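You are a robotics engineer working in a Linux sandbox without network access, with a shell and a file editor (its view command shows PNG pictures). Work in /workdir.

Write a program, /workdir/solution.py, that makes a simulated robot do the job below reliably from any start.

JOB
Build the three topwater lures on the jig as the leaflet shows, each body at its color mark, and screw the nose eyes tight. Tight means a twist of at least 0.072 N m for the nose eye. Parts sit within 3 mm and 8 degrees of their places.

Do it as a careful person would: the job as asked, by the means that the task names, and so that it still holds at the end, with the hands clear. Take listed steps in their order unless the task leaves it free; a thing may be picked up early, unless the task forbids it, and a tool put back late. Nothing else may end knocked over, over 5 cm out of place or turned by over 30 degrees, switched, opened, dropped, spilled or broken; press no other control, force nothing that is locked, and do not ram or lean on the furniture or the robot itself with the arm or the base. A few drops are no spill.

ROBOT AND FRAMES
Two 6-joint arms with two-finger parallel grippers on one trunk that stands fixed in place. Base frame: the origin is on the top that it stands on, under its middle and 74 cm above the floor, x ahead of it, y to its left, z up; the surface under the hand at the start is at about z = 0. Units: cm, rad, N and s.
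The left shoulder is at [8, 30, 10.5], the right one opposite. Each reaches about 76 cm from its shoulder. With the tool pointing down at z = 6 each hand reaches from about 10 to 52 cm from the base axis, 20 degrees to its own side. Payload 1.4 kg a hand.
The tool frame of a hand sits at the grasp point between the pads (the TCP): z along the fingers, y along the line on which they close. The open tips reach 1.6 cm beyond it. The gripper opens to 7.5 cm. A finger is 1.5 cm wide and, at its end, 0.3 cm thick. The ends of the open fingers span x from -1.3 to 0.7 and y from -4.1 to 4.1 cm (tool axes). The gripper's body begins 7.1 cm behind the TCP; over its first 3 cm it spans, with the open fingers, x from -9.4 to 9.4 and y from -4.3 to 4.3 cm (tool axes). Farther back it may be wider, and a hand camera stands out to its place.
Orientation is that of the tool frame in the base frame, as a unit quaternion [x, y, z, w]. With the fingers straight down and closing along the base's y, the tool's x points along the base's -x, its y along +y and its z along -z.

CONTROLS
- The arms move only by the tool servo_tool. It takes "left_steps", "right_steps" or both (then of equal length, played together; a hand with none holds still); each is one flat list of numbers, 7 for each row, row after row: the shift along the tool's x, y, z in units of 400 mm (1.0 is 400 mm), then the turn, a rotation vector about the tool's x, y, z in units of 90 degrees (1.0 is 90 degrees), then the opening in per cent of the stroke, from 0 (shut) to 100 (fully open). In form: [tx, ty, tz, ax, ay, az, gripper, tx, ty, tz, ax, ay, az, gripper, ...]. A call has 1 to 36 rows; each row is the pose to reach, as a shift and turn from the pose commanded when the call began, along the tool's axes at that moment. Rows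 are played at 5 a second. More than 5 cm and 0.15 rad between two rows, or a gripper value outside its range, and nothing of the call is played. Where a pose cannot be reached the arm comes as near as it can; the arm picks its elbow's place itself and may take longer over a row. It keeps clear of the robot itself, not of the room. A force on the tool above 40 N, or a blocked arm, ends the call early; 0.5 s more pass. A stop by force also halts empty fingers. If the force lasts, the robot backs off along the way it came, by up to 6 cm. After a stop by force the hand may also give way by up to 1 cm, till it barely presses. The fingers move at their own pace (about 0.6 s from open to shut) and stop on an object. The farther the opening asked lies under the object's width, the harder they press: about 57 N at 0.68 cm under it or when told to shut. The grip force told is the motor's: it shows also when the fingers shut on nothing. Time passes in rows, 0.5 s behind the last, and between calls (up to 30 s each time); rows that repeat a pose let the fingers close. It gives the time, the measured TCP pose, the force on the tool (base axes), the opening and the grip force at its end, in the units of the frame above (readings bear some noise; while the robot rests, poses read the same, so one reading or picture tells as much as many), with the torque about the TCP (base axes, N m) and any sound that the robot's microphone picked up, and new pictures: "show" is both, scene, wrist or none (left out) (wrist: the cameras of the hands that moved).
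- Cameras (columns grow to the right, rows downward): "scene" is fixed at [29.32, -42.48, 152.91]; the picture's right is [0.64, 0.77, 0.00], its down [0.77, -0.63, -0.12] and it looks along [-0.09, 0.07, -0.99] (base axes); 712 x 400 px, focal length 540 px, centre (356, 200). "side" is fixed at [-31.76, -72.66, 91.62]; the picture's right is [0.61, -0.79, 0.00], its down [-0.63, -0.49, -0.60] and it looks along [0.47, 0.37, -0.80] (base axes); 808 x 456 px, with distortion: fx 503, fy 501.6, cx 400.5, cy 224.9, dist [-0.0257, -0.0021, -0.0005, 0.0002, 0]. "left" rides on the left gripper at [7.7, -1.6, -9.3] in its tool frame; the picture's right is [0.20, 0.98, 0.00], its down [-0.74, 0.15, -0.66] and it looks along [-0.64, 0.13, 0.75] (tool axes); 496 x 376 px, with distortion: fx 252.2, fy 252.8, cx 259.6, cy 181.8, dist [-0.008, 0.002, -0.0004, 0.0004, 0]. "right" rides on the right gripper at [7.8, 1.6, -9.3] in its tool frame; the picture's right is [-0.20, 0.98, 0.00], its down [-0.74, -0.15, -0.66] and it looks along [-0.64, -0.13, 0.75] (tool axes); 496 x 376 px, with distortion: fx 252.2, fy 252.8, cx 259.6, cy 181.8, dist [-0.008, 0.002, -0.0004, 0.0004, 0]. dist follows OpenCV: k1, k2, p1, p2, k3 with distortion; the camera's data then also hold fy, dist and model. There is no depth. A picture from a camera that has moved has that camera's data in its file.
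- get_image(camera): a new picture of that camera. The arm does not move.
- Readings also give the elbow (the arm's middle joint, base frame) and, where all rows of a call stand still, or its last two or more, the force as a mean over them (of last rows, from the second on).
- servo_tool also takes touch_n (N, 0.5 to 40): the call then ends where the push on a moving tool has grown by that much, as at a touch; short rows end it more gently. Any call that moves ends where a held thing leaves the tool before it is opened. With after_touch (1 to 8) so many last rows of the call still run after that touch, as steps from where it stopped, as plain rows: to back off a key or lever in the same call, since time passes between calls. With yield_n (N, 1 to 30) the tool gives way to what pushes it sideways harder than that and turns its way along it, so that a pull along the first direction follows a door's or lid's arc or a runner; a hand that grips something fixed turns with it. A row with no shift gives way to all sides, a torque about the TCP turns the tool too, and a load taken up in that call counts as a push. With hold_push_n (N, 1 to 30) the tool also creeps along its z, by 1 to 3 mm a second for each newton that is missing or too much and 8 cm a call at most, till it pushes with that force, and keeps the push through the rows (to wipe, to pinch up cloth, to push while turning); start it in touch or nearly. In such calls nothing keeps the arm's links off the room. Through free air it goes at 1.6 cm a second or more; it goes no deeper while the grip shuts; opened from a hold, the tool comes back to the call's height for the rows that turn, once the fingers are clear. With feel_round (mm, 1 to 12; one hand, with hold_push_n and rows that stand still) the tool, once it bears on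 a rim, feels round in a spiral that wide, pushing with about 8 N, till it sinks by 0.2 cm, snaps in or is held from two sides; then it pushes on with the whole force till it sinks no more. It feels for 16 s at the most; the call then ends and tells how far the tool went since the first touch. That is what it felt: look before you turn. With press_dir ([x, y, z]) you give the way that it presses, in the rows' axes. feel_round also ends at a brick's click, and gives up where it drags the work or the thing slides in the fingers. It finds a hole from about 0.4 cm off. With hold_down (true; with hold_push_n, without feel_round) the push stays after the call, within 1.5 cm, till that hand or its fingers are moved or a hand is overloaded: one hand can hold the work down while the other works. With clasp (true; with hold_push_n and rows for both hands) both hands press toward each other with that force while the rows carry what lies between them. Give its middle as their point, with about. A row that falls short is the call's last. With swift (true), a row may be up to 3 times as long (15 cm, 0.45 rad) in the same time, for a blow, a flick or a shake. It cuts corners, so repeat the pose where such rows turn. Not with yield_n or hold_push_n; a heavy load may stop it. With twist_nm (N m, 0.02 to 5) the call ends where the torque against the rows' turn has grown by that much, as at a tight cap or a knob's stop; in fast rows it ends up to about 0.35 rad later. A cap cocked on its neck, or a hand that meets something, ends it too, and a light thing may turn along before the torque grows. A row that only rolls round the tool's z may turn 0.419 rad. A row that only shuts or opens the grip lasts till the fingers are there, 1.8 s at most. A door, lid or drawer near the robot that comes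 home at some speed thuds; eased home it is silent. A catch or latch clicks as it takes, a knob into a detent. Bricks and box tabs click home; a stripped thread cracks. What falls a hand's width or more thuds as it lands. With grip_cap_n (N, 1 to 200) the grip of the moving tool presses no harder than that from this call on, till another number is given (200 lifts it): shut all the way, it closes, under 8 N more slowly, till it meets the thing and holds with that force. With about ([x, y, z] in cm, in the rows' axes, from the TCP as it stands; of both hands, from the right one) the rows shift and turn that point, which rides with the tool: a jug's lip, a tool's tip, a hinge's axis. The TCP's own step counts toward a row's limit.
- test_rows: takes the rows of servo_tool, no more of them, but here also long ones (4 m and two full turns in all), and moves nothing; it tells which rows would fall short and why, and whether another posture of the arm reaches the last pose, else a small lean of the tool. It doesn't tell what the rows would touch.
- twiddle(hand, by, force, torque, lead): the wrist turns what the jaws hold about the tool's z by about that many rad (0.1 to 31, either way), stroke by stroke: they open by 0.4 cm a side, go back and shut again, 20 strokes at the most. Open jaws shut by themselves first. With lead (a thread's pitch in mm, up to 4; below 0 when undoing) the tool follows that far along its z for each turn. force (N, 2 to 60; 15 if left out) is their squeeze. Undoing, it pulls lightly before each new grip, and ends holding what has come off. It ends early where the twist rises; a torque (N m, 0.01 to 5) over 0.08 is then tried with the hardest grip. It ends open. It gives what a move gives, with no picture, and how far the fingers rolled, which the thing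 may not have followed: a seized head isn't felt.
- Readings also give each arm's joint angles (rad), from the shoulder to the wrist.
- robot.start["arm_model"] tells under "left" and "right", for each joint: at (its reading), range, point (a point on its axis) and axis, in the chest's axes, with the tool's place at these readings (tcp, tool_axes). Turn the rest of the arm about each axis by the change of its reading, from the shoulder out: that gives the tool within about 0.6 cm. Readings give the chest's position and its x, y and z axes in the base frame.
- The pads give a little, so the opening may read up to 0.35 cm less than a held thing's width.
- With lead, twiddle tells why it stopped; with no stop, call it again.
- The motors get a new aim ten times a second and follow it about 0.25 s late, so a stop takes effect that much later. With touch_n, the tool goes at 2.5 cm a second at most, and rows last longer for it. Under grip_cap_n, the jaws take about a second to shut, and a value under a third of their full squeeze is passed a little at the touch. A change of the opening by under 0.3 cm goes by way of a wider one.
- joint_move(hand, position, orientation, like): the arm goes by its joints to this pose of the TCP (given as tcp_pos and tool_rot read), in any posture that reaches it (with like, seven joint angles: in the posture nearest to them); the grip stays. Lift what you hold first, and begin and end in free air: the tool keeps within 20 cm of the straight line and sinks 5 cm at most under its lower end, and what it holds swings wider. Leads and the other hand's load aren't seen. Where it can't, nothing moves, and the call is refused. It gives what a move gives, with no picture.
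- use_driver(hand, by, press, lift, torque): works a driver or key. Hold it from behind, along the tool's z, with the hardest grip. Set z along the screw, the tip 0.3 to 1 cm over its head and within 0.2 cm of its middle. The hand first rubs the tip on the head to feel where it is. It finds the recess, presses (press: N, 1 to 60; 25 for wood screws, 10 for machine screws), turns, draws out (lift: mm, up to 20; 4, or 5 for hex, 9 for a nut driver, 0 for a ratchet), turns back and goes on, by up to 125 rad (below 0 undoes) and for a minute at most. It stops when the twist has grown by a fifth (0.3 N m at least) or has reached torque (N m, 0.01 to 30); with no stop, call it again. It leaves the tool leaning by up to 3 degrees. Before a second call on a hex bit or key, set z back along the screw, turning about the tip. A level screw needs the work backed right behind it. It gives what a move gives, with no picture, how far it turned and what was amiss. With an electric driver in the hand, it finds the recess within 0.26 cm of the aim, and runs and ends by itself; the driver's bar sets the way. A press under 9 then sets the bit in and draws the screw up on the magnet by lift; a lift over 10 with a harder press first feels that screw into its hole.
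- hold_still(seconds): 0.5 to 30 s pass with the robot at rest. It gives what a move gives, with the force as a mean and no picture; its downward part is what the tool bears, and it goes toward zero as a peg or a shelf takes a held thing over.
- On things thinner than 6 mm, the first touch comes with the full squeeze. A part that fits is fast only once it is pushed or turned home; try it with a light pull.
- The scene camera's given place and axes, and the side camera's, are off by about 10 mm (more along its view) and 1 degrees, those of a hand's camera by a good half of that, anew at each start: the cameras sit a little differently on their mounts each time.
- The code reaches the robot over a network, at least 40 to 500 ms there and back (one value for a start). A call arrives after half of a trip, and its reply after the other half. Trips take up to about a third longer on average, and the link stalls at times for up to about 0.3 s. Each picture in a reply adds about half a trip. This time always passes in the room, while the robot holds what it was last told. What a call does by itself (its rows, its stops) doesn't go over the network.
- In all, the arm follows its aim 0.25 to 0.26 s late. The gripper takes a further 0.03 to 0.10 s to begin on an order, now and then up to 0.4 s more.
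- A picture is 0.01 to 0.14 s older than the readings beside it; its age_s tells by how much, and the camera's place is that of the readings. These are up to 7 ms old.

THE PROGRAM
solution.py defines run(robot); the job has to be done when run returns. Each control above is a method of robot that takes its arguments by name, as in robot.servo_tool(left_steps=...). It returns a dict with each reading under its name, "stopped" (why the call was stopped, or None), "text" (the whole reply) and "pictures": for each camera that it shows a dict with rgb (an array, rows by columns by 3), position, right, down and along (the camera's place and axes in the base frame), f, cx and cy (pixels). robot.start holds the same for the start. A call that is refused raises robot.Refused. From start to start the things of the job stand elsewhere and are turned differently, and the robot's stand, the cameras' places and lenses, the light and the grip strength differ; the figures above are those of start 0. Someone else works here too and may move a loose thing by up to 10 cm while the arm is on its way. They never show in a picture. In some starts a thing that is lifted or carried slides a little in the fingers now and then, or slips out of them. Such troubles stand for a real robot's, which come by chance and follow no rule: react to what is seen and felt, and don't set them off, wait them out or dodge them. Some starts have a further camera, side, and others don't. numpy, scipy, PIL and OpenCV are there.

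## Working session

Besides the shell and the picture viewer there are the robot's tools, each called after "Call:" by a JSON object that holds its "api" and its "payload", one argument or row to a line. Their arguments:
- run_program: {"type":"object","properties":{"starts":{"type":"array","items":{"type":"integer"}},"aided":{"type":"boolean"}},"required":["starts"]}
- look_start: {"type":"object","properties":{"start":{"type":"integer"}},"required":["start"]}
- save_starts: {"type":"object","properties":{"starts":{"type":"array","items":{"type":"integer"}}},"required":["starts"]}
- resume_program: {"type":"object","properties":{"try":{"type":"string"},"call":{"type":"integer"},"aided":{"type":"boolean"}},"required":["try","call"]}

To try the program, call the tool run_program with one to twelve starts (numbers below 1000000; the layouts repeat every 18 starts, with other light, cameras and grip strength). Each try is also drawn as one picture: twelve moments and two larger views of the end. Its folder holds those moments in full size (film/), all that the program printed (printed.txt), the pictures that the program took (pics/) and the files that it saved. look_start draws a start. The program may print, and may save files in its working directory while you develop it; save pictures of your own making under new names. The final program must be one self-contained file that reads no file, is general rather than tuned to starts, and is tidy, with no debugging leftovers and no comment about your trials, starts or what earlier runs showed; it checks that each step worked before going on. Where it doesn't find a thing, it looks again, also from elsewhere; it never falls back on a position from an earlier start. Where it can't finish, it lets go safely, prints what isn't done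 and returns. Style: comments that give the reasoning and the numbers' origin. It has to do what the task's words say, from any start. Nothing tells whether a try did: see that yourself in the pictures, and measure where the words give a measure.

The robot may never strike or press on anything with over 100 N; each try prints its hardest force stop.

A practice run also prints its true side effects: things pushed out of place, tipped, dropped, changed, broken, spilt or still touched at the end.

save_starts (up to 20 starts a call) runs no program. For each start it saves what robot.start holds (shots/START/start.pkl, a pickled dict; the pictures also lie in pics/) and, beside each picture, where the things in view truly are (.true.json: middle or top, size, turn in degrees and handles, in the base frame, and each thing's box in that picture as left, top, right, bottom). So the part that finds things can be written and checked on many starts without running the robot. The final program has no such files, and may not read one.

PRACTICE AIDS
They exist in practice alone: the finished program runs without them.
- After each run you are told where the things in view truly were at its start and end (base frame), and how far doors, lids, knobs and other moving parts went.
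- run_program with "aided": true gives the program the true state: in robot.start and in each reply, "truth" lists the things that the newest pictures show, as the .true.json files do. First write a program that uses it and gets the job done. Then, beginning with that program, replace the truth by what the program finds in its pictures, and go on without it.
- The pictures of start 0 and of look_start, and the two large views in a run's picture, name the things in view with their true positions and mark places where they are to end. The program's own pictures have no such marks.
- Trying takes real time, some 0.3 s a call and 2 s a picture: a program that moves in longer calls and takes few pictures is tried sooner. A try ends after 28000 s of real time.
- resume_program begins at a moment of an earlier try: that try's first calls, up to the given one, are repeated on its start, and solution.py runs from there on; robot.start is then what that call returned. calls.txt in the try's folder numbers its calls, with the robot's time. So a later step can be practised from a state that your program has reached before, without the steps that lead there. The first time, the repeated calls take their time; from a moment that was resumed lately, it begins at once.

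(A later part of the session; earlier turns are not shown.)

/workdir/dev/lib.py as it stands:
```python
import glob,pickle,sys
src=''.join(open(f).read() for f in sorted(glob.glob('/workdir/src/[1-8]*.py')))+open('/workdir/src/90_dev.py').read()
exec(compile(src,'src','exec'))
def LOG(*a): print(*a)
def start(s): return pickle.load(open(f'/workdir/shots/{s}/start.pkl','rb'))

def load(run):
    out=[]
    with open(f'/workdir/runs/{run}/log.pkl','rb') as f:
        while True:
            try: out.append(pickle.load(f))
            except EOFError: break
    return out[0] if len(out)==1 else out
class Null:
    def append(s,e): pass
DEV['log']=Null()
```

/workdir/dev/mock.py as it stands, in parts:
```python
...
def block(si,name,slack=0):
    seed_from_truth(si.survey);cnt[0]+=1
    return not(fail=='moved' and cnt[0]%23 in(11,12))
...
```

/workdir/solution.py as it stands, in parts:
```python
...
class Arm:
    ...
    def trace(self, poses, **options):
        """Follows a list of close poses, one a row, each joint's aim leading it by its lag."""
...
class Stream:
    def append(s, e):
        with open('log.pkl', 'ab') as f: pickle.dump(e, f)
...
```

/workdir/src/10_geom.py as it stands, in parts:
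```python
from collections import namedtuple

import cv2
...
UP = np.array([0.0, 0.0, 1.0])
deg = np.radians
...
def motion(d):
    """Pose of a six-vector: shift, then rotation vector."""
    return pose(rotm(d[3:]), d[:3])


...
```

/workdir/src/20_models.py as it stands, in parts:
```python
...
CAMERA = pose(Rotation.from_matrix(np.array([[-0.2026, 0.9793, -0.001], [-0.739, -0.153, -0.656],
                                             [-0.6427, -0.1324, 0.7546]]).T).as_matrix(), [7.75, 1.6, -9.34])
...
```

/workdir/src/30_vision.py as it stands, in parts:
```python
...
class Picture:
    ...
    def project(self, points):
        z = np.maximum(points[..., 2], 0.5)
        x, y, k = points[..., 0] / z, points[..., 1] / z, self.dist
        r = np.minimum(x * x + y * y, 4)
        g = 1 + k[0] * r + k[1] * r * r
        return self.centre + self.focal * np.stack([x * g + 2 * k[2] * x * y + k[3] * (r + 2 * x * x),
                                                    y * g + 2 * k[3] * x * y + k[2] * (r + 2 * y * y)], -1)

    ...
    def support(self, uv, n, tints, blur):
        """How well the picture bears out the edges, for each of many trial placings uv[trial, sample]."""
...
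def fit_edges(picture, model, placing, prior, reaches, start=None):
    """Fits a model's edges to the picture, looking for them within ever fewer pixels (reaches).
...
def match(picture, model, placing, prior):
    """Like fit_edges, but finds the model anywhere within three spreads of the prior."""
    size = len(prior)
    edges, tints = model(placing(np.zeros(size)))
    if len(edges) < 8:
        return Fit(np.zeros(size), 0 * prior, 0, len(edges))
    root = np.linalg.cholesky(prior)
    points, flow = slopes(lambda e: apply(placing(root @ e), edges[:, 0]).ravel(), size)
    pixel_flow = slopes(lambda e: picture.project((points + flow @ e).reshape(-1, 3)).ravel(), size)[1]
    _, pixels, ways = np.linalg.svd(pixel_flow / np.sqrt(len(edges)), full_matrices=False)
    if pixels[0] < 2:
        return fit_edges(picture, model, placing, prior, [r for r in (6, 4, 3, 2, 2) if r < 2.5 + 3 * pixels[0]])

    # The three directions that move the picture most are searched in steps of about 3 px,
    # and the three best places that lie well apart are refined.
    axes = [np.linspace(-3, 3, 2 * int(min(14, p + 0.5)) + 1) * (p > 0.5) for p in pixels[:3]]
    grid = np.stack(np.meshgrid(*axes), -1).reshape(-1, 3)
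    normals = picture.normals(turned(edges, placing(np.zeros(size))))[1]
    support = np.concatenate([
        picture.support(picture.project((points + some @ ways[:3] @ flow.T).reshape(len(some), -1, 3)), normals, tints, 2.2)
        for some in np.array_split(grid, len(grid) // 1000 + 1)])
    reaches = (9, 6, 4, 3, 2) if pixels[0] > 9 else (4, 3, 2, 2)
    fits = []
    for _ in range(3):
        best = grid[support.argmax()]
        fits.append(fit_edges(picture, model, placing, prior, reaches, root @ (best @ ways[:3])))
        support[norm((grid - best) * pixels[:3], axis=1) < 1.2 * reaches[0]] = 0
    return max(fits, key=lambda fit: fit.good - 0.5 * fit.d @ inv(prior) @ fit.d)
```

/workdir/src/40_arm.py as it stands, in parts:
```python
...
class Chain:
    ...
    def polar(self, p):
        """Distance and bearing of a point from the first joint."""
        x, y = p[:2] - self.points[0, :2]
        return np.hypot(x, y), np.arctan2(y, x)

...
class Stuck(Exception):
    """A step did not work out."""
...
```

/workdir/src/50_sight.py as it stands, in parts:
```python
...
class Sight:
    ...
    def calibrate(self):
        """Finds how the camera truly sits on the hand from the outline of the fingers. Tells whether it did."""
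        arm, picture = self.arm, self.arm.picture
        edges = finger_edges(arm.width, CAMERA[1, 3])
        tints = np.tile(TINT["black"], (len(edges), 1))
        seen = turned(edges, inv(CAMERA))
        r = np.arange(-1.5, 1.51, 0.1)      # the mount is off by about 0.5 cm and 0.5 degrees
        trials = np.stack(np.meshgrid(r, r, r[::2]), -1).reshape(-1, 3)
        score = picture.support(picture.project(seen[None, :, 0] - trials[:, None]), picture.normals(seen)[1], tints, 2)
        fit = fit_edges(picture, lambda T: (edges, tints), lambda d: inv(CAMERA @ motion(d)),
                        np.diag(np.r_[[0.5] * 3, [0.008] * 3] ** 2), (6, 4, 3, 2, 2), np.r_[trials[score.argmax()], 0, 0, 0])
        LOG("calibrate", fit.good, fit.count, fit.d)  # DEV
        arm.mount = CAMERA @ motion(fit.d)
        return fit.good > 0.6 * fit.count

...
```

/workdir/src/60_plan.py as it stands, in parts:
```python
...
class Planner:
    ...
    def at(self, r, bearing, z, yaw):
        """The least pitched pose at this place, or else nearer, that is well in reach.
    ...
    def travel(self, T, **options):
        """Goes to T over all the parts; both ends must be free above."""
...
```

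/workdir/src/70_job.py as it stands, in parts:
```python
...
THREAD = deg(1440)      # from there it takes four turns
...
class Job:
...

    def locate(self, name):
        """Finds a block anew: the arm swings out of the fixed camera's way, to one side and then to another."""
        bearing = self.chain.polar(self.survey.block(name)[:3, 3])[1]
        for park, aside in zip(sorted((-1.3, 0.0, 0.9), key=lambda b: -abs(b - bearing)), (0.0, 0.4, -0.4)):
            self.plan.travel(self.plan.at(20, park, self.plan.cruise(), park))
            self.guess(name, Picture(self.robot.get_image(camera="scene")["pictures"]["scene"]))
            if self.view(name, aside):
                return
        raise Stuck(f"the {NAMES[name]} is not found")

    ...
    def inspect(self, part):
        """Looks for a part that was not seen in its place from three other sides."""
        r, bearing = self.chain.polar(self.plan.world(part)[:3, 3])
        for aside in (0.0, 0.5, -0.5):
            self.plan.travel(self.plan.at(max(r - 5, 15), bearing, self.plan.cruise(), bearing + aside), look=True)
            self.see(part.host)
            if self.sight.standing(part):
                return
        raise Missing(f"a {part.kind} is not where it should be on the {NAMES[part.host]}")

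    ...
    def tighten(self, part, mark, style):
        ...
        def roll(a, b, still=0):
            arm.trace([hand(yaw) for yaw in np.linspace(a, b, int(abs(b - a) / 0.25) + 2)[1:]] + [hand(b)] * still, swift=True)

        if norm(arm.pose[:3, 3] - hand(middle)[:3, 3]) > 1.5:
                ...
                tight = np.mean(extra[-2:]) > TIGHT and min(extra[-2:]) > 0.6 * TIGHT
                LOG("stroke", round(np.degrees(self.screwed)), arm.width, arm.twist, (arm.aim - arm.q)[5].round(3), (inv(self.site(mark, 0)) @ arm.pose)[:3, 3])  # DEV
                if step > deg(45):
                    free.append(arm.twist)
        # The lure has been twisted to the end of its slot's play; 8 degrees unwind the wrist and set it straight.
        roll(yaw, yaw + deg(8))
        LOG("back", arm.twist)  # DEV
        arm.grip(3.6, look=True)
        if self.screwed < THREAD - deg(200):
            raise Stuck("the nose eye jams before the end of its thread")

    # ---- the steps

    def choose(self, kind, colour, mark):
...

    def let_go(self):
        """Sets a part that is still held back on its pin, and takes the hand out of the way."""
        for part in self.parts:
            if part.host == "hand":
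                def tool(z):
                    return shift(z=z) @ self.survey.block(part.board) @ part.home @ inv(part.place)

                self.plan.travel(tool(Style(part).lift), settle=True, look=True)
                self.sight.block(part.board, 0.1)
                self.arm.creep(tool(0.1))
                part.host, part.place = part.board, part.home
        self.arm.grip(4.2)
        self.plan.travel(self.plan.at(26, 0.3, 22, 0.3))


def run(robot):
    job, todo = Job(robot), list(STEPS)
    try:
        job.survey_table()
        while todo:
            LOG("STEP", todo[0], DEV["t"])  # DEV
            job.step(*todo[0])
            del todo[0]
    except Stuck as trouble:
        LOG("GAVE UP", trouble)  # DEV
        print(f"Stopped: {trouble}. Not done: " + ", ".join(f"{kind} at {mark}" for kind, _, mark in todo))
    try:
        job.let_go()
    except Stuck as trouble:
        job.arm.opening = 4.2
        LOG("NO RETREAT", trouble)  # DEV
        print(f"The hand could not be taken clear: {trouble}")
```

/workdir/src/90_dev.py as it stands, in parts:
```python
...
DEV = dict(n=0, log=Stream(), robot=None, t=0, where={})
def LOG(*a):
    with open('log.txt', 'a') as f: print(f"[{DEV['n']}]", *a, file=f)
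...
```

View /workdir/runs/019_start47/film.png

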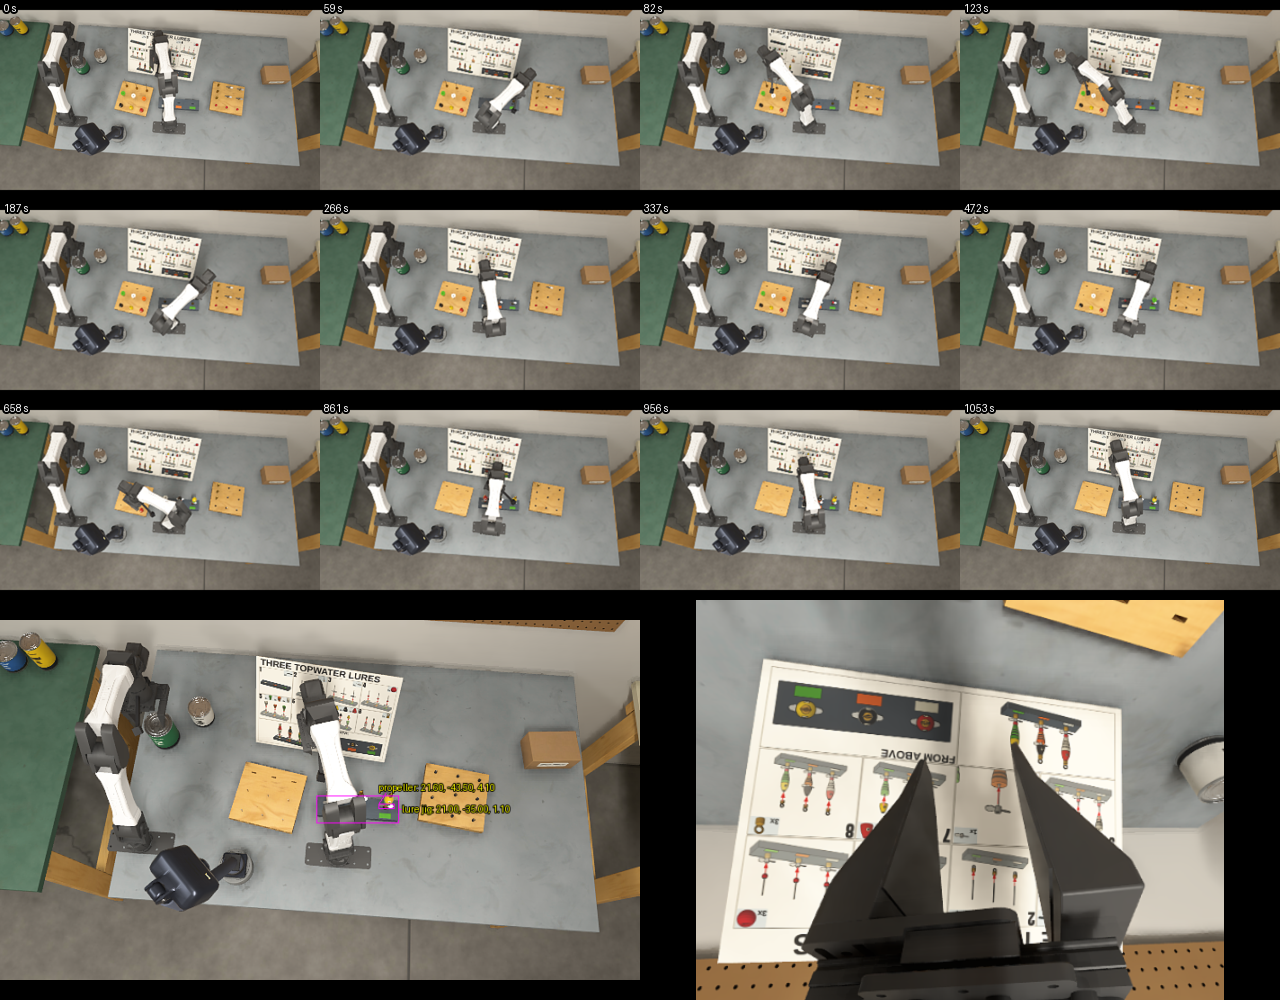

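```bash
cd /workdir; cat dev/mock.py; ls runs/019_start47 runs/019_start47/film; cat runs/019_start47/printed.txt | head
```

```text
"""kinematic mock: dev/py dev/mock.py start [fail]"""
from lib import *
import lib,json
s=int(sys.argv[1]);fail=sys.argv[2] if len(sys.argv)>2 else ''
class Refused(Exception): pass
class R:
    Refused=Refused
    def __init__(r):
        r.start=start(s);r.ch=Chain(r.start);r.q=np.array(r.start['right_joint angles'])[Chain.MOVING];r.a=r.q;r.w=7.5;r.t=0;r.n=0
        r.truth=json.load(open(f'shots/{s}/pics/000_scene.true.json'))['things']
    def reply(r):
        T=r.ch.forward(r.q)[0];j=JOB[0];r.n+=1;DEV['t']=round(r.t)
        return {'right_tool_rot':Rotation.from_matrix(T[:3,:3]).as_quat(),'right_tcp_pos':T[:3,3],'right_joint angles':np.insert(r.q,2,0),'right_width':r.w,'right_moment':[0,0,0.07+0.2*(j.screwed>deg(1445))],'stopped':None,'text':''}
    def servo_tool(r,right_steps,show,swift=False,**kw):
        rows=np.reshape(right_steps,(-1,7));assert 1<=len(rows)<=36;T0=last=r.ch.forward(r.a)[0];k=3 if swift else 1
        for row in rows:
            T=T0@motion(row[:6]*np.r_[[40]*3,[np.pi/2]*3]);w=six(inv(last)@T);last=T
            if norm(w[:3])>5*k or norm(w[3:])>.15*k: raise Refused(str(w))
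            r.a=r.ch.inverse(T,r.a);r.q=np.clip(r.q,r.a-Arm.LAG,r.a+Arm.LAG)
            if r.ch.room(r.q)<0: print('LIMIT',r.q)
        r.w=rows[-1,6]*.075 or W[0];r.t+=.2*len(rows)+1
        if fail=='drop' and r.n%97==96: r.w=0
        return r.reply()
    def joint_move(r,hand,position,orientation):
        r.a=r.q=r.ch.inverse(pose(Rotation.from_quat(orientation).as_matrix(),position),r.q);return r.reply()
    def get_image(r,camera): return r.start
JOB=[];W=[0];r=R();DEV['robot']=r
oi=Job.__init__
def init(j,rb): oi(j,rb);JOB.append(j)
Job.__init__=init
os_=Style.__init__
def si(st,p): os_(st,p);W[0]=st.width
Style.__init__=si
cnt=[0]
def block(si,name,slack=0):
    seed_from_truth(si.survey);cnt[0]+=1
    return not(fail=='moved' and cnt[0]%23 in(11,12))
Sight.block=block;Sight.held=lambda*a:None;Sight.standing=lambda*a:True
if fail=='giveup': Job.find_tip=lambda*a:(_ for _ in()).throw(Stuck('no'))
lib.HELD=lambda*a:0
lib.LOG=lambda*a:print(*a) if a[0] in('RECOVER','GAVE UP','NO RETREAT','started','back','turn') else 0
run(r);print(s,'calls',r.n,'t',r.t)
runs/019_start47:
calls.txt
film
film.png
log.pkl
log.txt
pics
printed.txt
solution.py

runs/019_start47/film:
00_0s.png
01_59s.png
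02_82s.png
03_123s.png
04_187s.png
05_266s.png
06_337s.png
07_472s.png
08_658s.png
09_861s.png
10_956s.png
11_1053s.png
```

```bash
cd /workdir; python3 - <<'E'
import re
p='src/70_job.py'; s=open(p).read()
s=s.replace('''        if self.screwed < THREAD - deg(200):
            raise Stuck("the nose eye jams before the end of its thread")
''','''        if self.screwed < THREAD - deg(200):
            raise Stuck("the nose eye jams before the end of its thread")
        print(f"The nose eye at the {mark} mark is tight: {np.mean(extra[-2:]):.2f} N m "
              f"after {self.screwed / (2 * np.pi):.1f} turns.")
''')
s=s.replace('''    def let_go(self):
        """Sets a part that is still held back on its pin, and takes the hand out of the way."""''','''    def review(self):
        """Checks that each lure still stands in its slot, by its head."""
        for stack in self.stacks.values():
            self.inspect(stack[-2])

    def let_go(self):
        """Sets a part that is still held back on its pin, and takes the hand out of the way."""''')
s=s.replace('''        self.plan.travel(self.plan.at(26, 0.3, 22, 0.3))
''','''        park = self.parks("jig")[0]
        self.plan.travel(self.plan.at(20, park, 22, park))
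''')
s=s.replace('''    def locate(self, name):
        """Finds a block anew: the arm swings out of the fixed camera's way, to one side and then to another."""
        bearing = self.chain.polar(self.survey.block(name)[:3, 3])[1]
        for park, aside in zip(sorted((-1.3, 0.0, 0.9), key=lambda b: -abs(b - bearing)), (0.0, 0.4, -0.4)):
''','''    def parks(self, name):
        """Bearings at which the arm can wait, to its right, ahead and to its left; the farthest from a block first."""
        bearing = self.chain.polar(self.survey.block(name)[:3, 3])[1]
        return sorted((-1.3, 0.0, 0.9), key=lambda park: -abs(park - bearing))

    def locate(self, name):
        """Finds a block anew: the arm swings out of the fixed camera's way, to one side and then to another."""
        for park, aside in zip(self.parks(name), (0.0, 0.4, -0.4)):
''')
s=s.replace('''        """Looks for a part that was not seen in its place from three other sides."""''','''        """Looks for a part in its place from high above, if need be from three sides."""''')
s=s.replace('''            del todo[0]
    except Stuck as trouble:
        LOG("GAVE UP", trouble)  # DEV
        print(f"Stopped: {trouble}. Not done: " + ", ".join(f"{kind} at {mark}" for kind, _, mark in todo))
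''','''            del todo[0]
        job.review()
        print("The three lures are built.")
    except Stuck as trouble:
        LOG("GAVE UP", trouble)  # DEV
        left = ", ".join(f"{kind} at the {mark} mark" for kind, _, mark in todo)
        print(f"Stopped: {trouble}. Not done: {left or 'the last check'}.")
''')
s=s.replace('''        job.arm.opening = 4.2
        LOG("NO RETREAT"''','''        LOG("NO RETREAT"''')
open(p,'w').write(s)
E
grep -n "BLADE\b\|EYE_HEIGHT\|ROD\b" src/*.py | head; awk 'length>120{print FILENAME":"FNR": "length}' src/[1-8]*.py
for s in 0 16 3; do dev/py dev/mock.py $s | tail -5; done; dev/py dev/mock.py 16 giveup | tail -3
```

```text
src/20_models.py:65:ROD = 0.15              # radius of the shaft's rod
src/20_models.py:66:BLADE = 2.3             # reach of a propeller's blades
src/20_models.py:67:EYE_HEIGHT = 2.6
src/20_models.py:82:        self.height = dict(shaft=SHAFT_LENGTH, eye=EYE_HEIGHT).get(kind, shape.height)
src/60_plan.py:17:        radius = np.where(z <= part.shape.height, part.shape.radius(z), 0.75 if part.kind == "eye" else ROD)
src/30_vision.py:117: 124
src/50_sight.py:21: 125
src/60_plan.py:133: 229
src/70_job.py:366: 127
src/70_job.py:390: 167
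started [87.468  3.5  ] [ 0.15  -0.673 13.479] 0.07
back 0.27
The nose eye at the white mark is tight: 0.20 N m after 4.1 turns.
The three lures are built.
0 calls 468 t 1035.400000000002
started [91.246  0.   ] [ 0.   0.  13.5] 0.07
back 0.27
The nose eye at the white mark is tight: 0.20 N m after 4.1 turns.
The three lures are built.
16 calls 482 t 1060.800000000001
started [87.486  3.5  ] [ 0.15  -0.674 13.478] 0.07
back 0.27
The nose eye at the white mark is tight: 0.20 N m after 4.1 turns.
The three lures are built.
3 calls 466 t 1027.600000000002
GAVE UP no
Stopped: no. Not done: propeller at the green mark, propeller at the orange mark, propeller at the white mark, bead at the green mark, bead at the orange mark, bead at the white mark, body at the green mark, body at the orange mark, body at the white mark, propeller at the orange mark, head at the green mark, head at the orange mark, head at the white mark, eye at the green mark, eye at the orange mark, eye at the white mark.
16 calls 66 t 177.60000000000002
```

```bash
cd /workdir; python3 - <<'E'
def sub(p,a,b):
    s=open(p).read(); assert s.count(a)==1,(p,a,s.count(a)); open(p,'w').write(s.replace(a,b))
sub('src/20_models.py',"BLADE = 2.3             # reach of a propeller's blades\n","")
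sub('src/30_vision.py','''    support = np.concatenate([
        picture.support(picture.project((points + some @ ways[:3] @ flow.T).reshape(len(some), -1, 3)), normals, tints, 2.2)
        for some in np.array_split(grid, len(grid) // 1000 + 1)])
''','''    support = np.concatenate([
        picture.support(picture.project((points + some @ ways[:3] @ flow.T).reshape(len(some), -1, 3)),
                        normals, tints, 2.2)
        for some in np.array_split(grid, len(grid) // 1000 + 1)])
''')
sub('src/50_sight.py','''        fit = fit_edges(picture, lambda T: (edges, tints), lambda d: inv(CAMERA @ motion(d)),
                        np.diag(np.r_[[0.5] * 3, [0.008] * 3] ** 2), (6, 4, 3, 2, 2), np.r_[trials[score.argmax()], 0, 0, 0])
''','''        prior = np.diag(np.r_[[0.5] * 3, [0.008] * 3] ** 2)
        fit = fit_edges(picture, lambda T: (edges, tints), lambda d: inv(CAMERA @ motion(d)), prior,
                        (6, 4, 3, 2, 2), np.r_[trials[score.argmax()], 0, 0, 0])
''')
sub('src/70_job.py','''            arm.trace([hand(yaw) for yaw in np.linspace(a, b, int(abs(b - a) / 0.25) + 2)[1:]] + [hand(b)] * still, swift=True)
''','''            yaws = np.r_[np.linspace(a, b, int(abs(b - a) / 0.25) + 2)[1:], [b] * still]
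            arm.trace([hand(yaw) for yaw in yaws], swift=True)
''')
sub('src/10_geom.py','from collections import namedtuple\n','''"""Builds the three topwater lures on the jig with the right arm.

The fixed camera gives the rough places of the jig and the two parts boards. The hand camera, calibrated
on the fingers, then fits their edges before each pick and each placing; a Kalman filter turns these fits
into the blocks' places and the arm's own errors, to about a millimetre. Shafts and bores are found from
there by light pokes, and each nose eye is turned till the wrist reads that it is tight.
"""
from collections import namedtuple
''')
sub('src/70_job.py','''    except Stuck as trouble:
        LOG("GAVE UP", trouble)  # DEV
''','''    except Exception as trouble:        # whatever went wrong, the hand is not to stay on the work
        LOG("GAVE UP", trouble, __import__("traceback").format_exc()[-900:])  # DEV
''')
sub('src/70_job.py','''    try:
        job.let_go()
    except Stuck as trouble:
        LOG("NO RETREAT", trouble)  # DEV
        print(f"The hand could not be taken clear: {trouble}")
''','''    for _ in range(2):      # after a stop the arm has backed off, so a second go may pass
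        try:
            return job.let_go()
        except Stuck as trouble:
            LOG("NO RETREAT", trouble)  # DEV
            print(f"The hand could not be taken clear: {trouble}.")
''')
sub('src/30_vision.py','''    return max(fits, key=lambda fit: fit.good - 0.5 * fit.d @ inv(prior) @ fit.d)
''','''    return max(fits, key=lambda fit: fit.good - 0.5 * fit.d @ inv(prior) @ fit.d)

''')
E
cat > dev/final.sh <<'E'
#!/bin/bash
# tidy self-contained build
cd /workdir; cat src/[1-8]*.py | grep -v '# DEV$' | cat -s > /tmp/final0.py
python3 - <<'P'
import re,ast
s=open('/tmp/final0.py').read()
# two blank lines round top-level definitions and section rulers
out=[];lines=s.split('\n')
indef=False
for i,l in enumerate(lines):
    top=l and not l[0].isspace() and not l.startswith((')',']'))
    if top and out and out[-1]=='' and (l.startswith(('def ','class ','# ----')) or indef) and not out[-2].startswith('# ----'):
        out.append('')
    if top: indef=l.startswith(('def ','class '))
    out.append(l)
s='\n'.join(out); ast.parse(s); open('/workdir/solution.py','w').write(s)
P
E
chmod +x dev/final.sh; dev/final.sh; wc solution.py; python3 -m pyflakes solution.py 2>&1 | head; python3 -m pycodestyle --max-line-length=120 solution.py 2>&1 | head; grep -n "LOG\|DEV\|HELD\|DRAW\|STAND(" solution.py; awk 'length>120' solution.py; dev/py dev/mock.py 5 | tail -2; dev/py dev/mock.py 5 moved | tail -2;  dev/py dev/mock.py 7 drop | tail -2; dev/build.sh full
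```

```text
 1435  9075 69473 solution.py
python3.13: No module named pyflakes
python3.13: No module named pycodestyle
The three lures are built.
5 calls 468 t 1044.0000000000023
The three lures are built.
5 calls 485 t 1115.6000000000004
The three lures are built.
7 calls 466 t 1016.2000000000019
```

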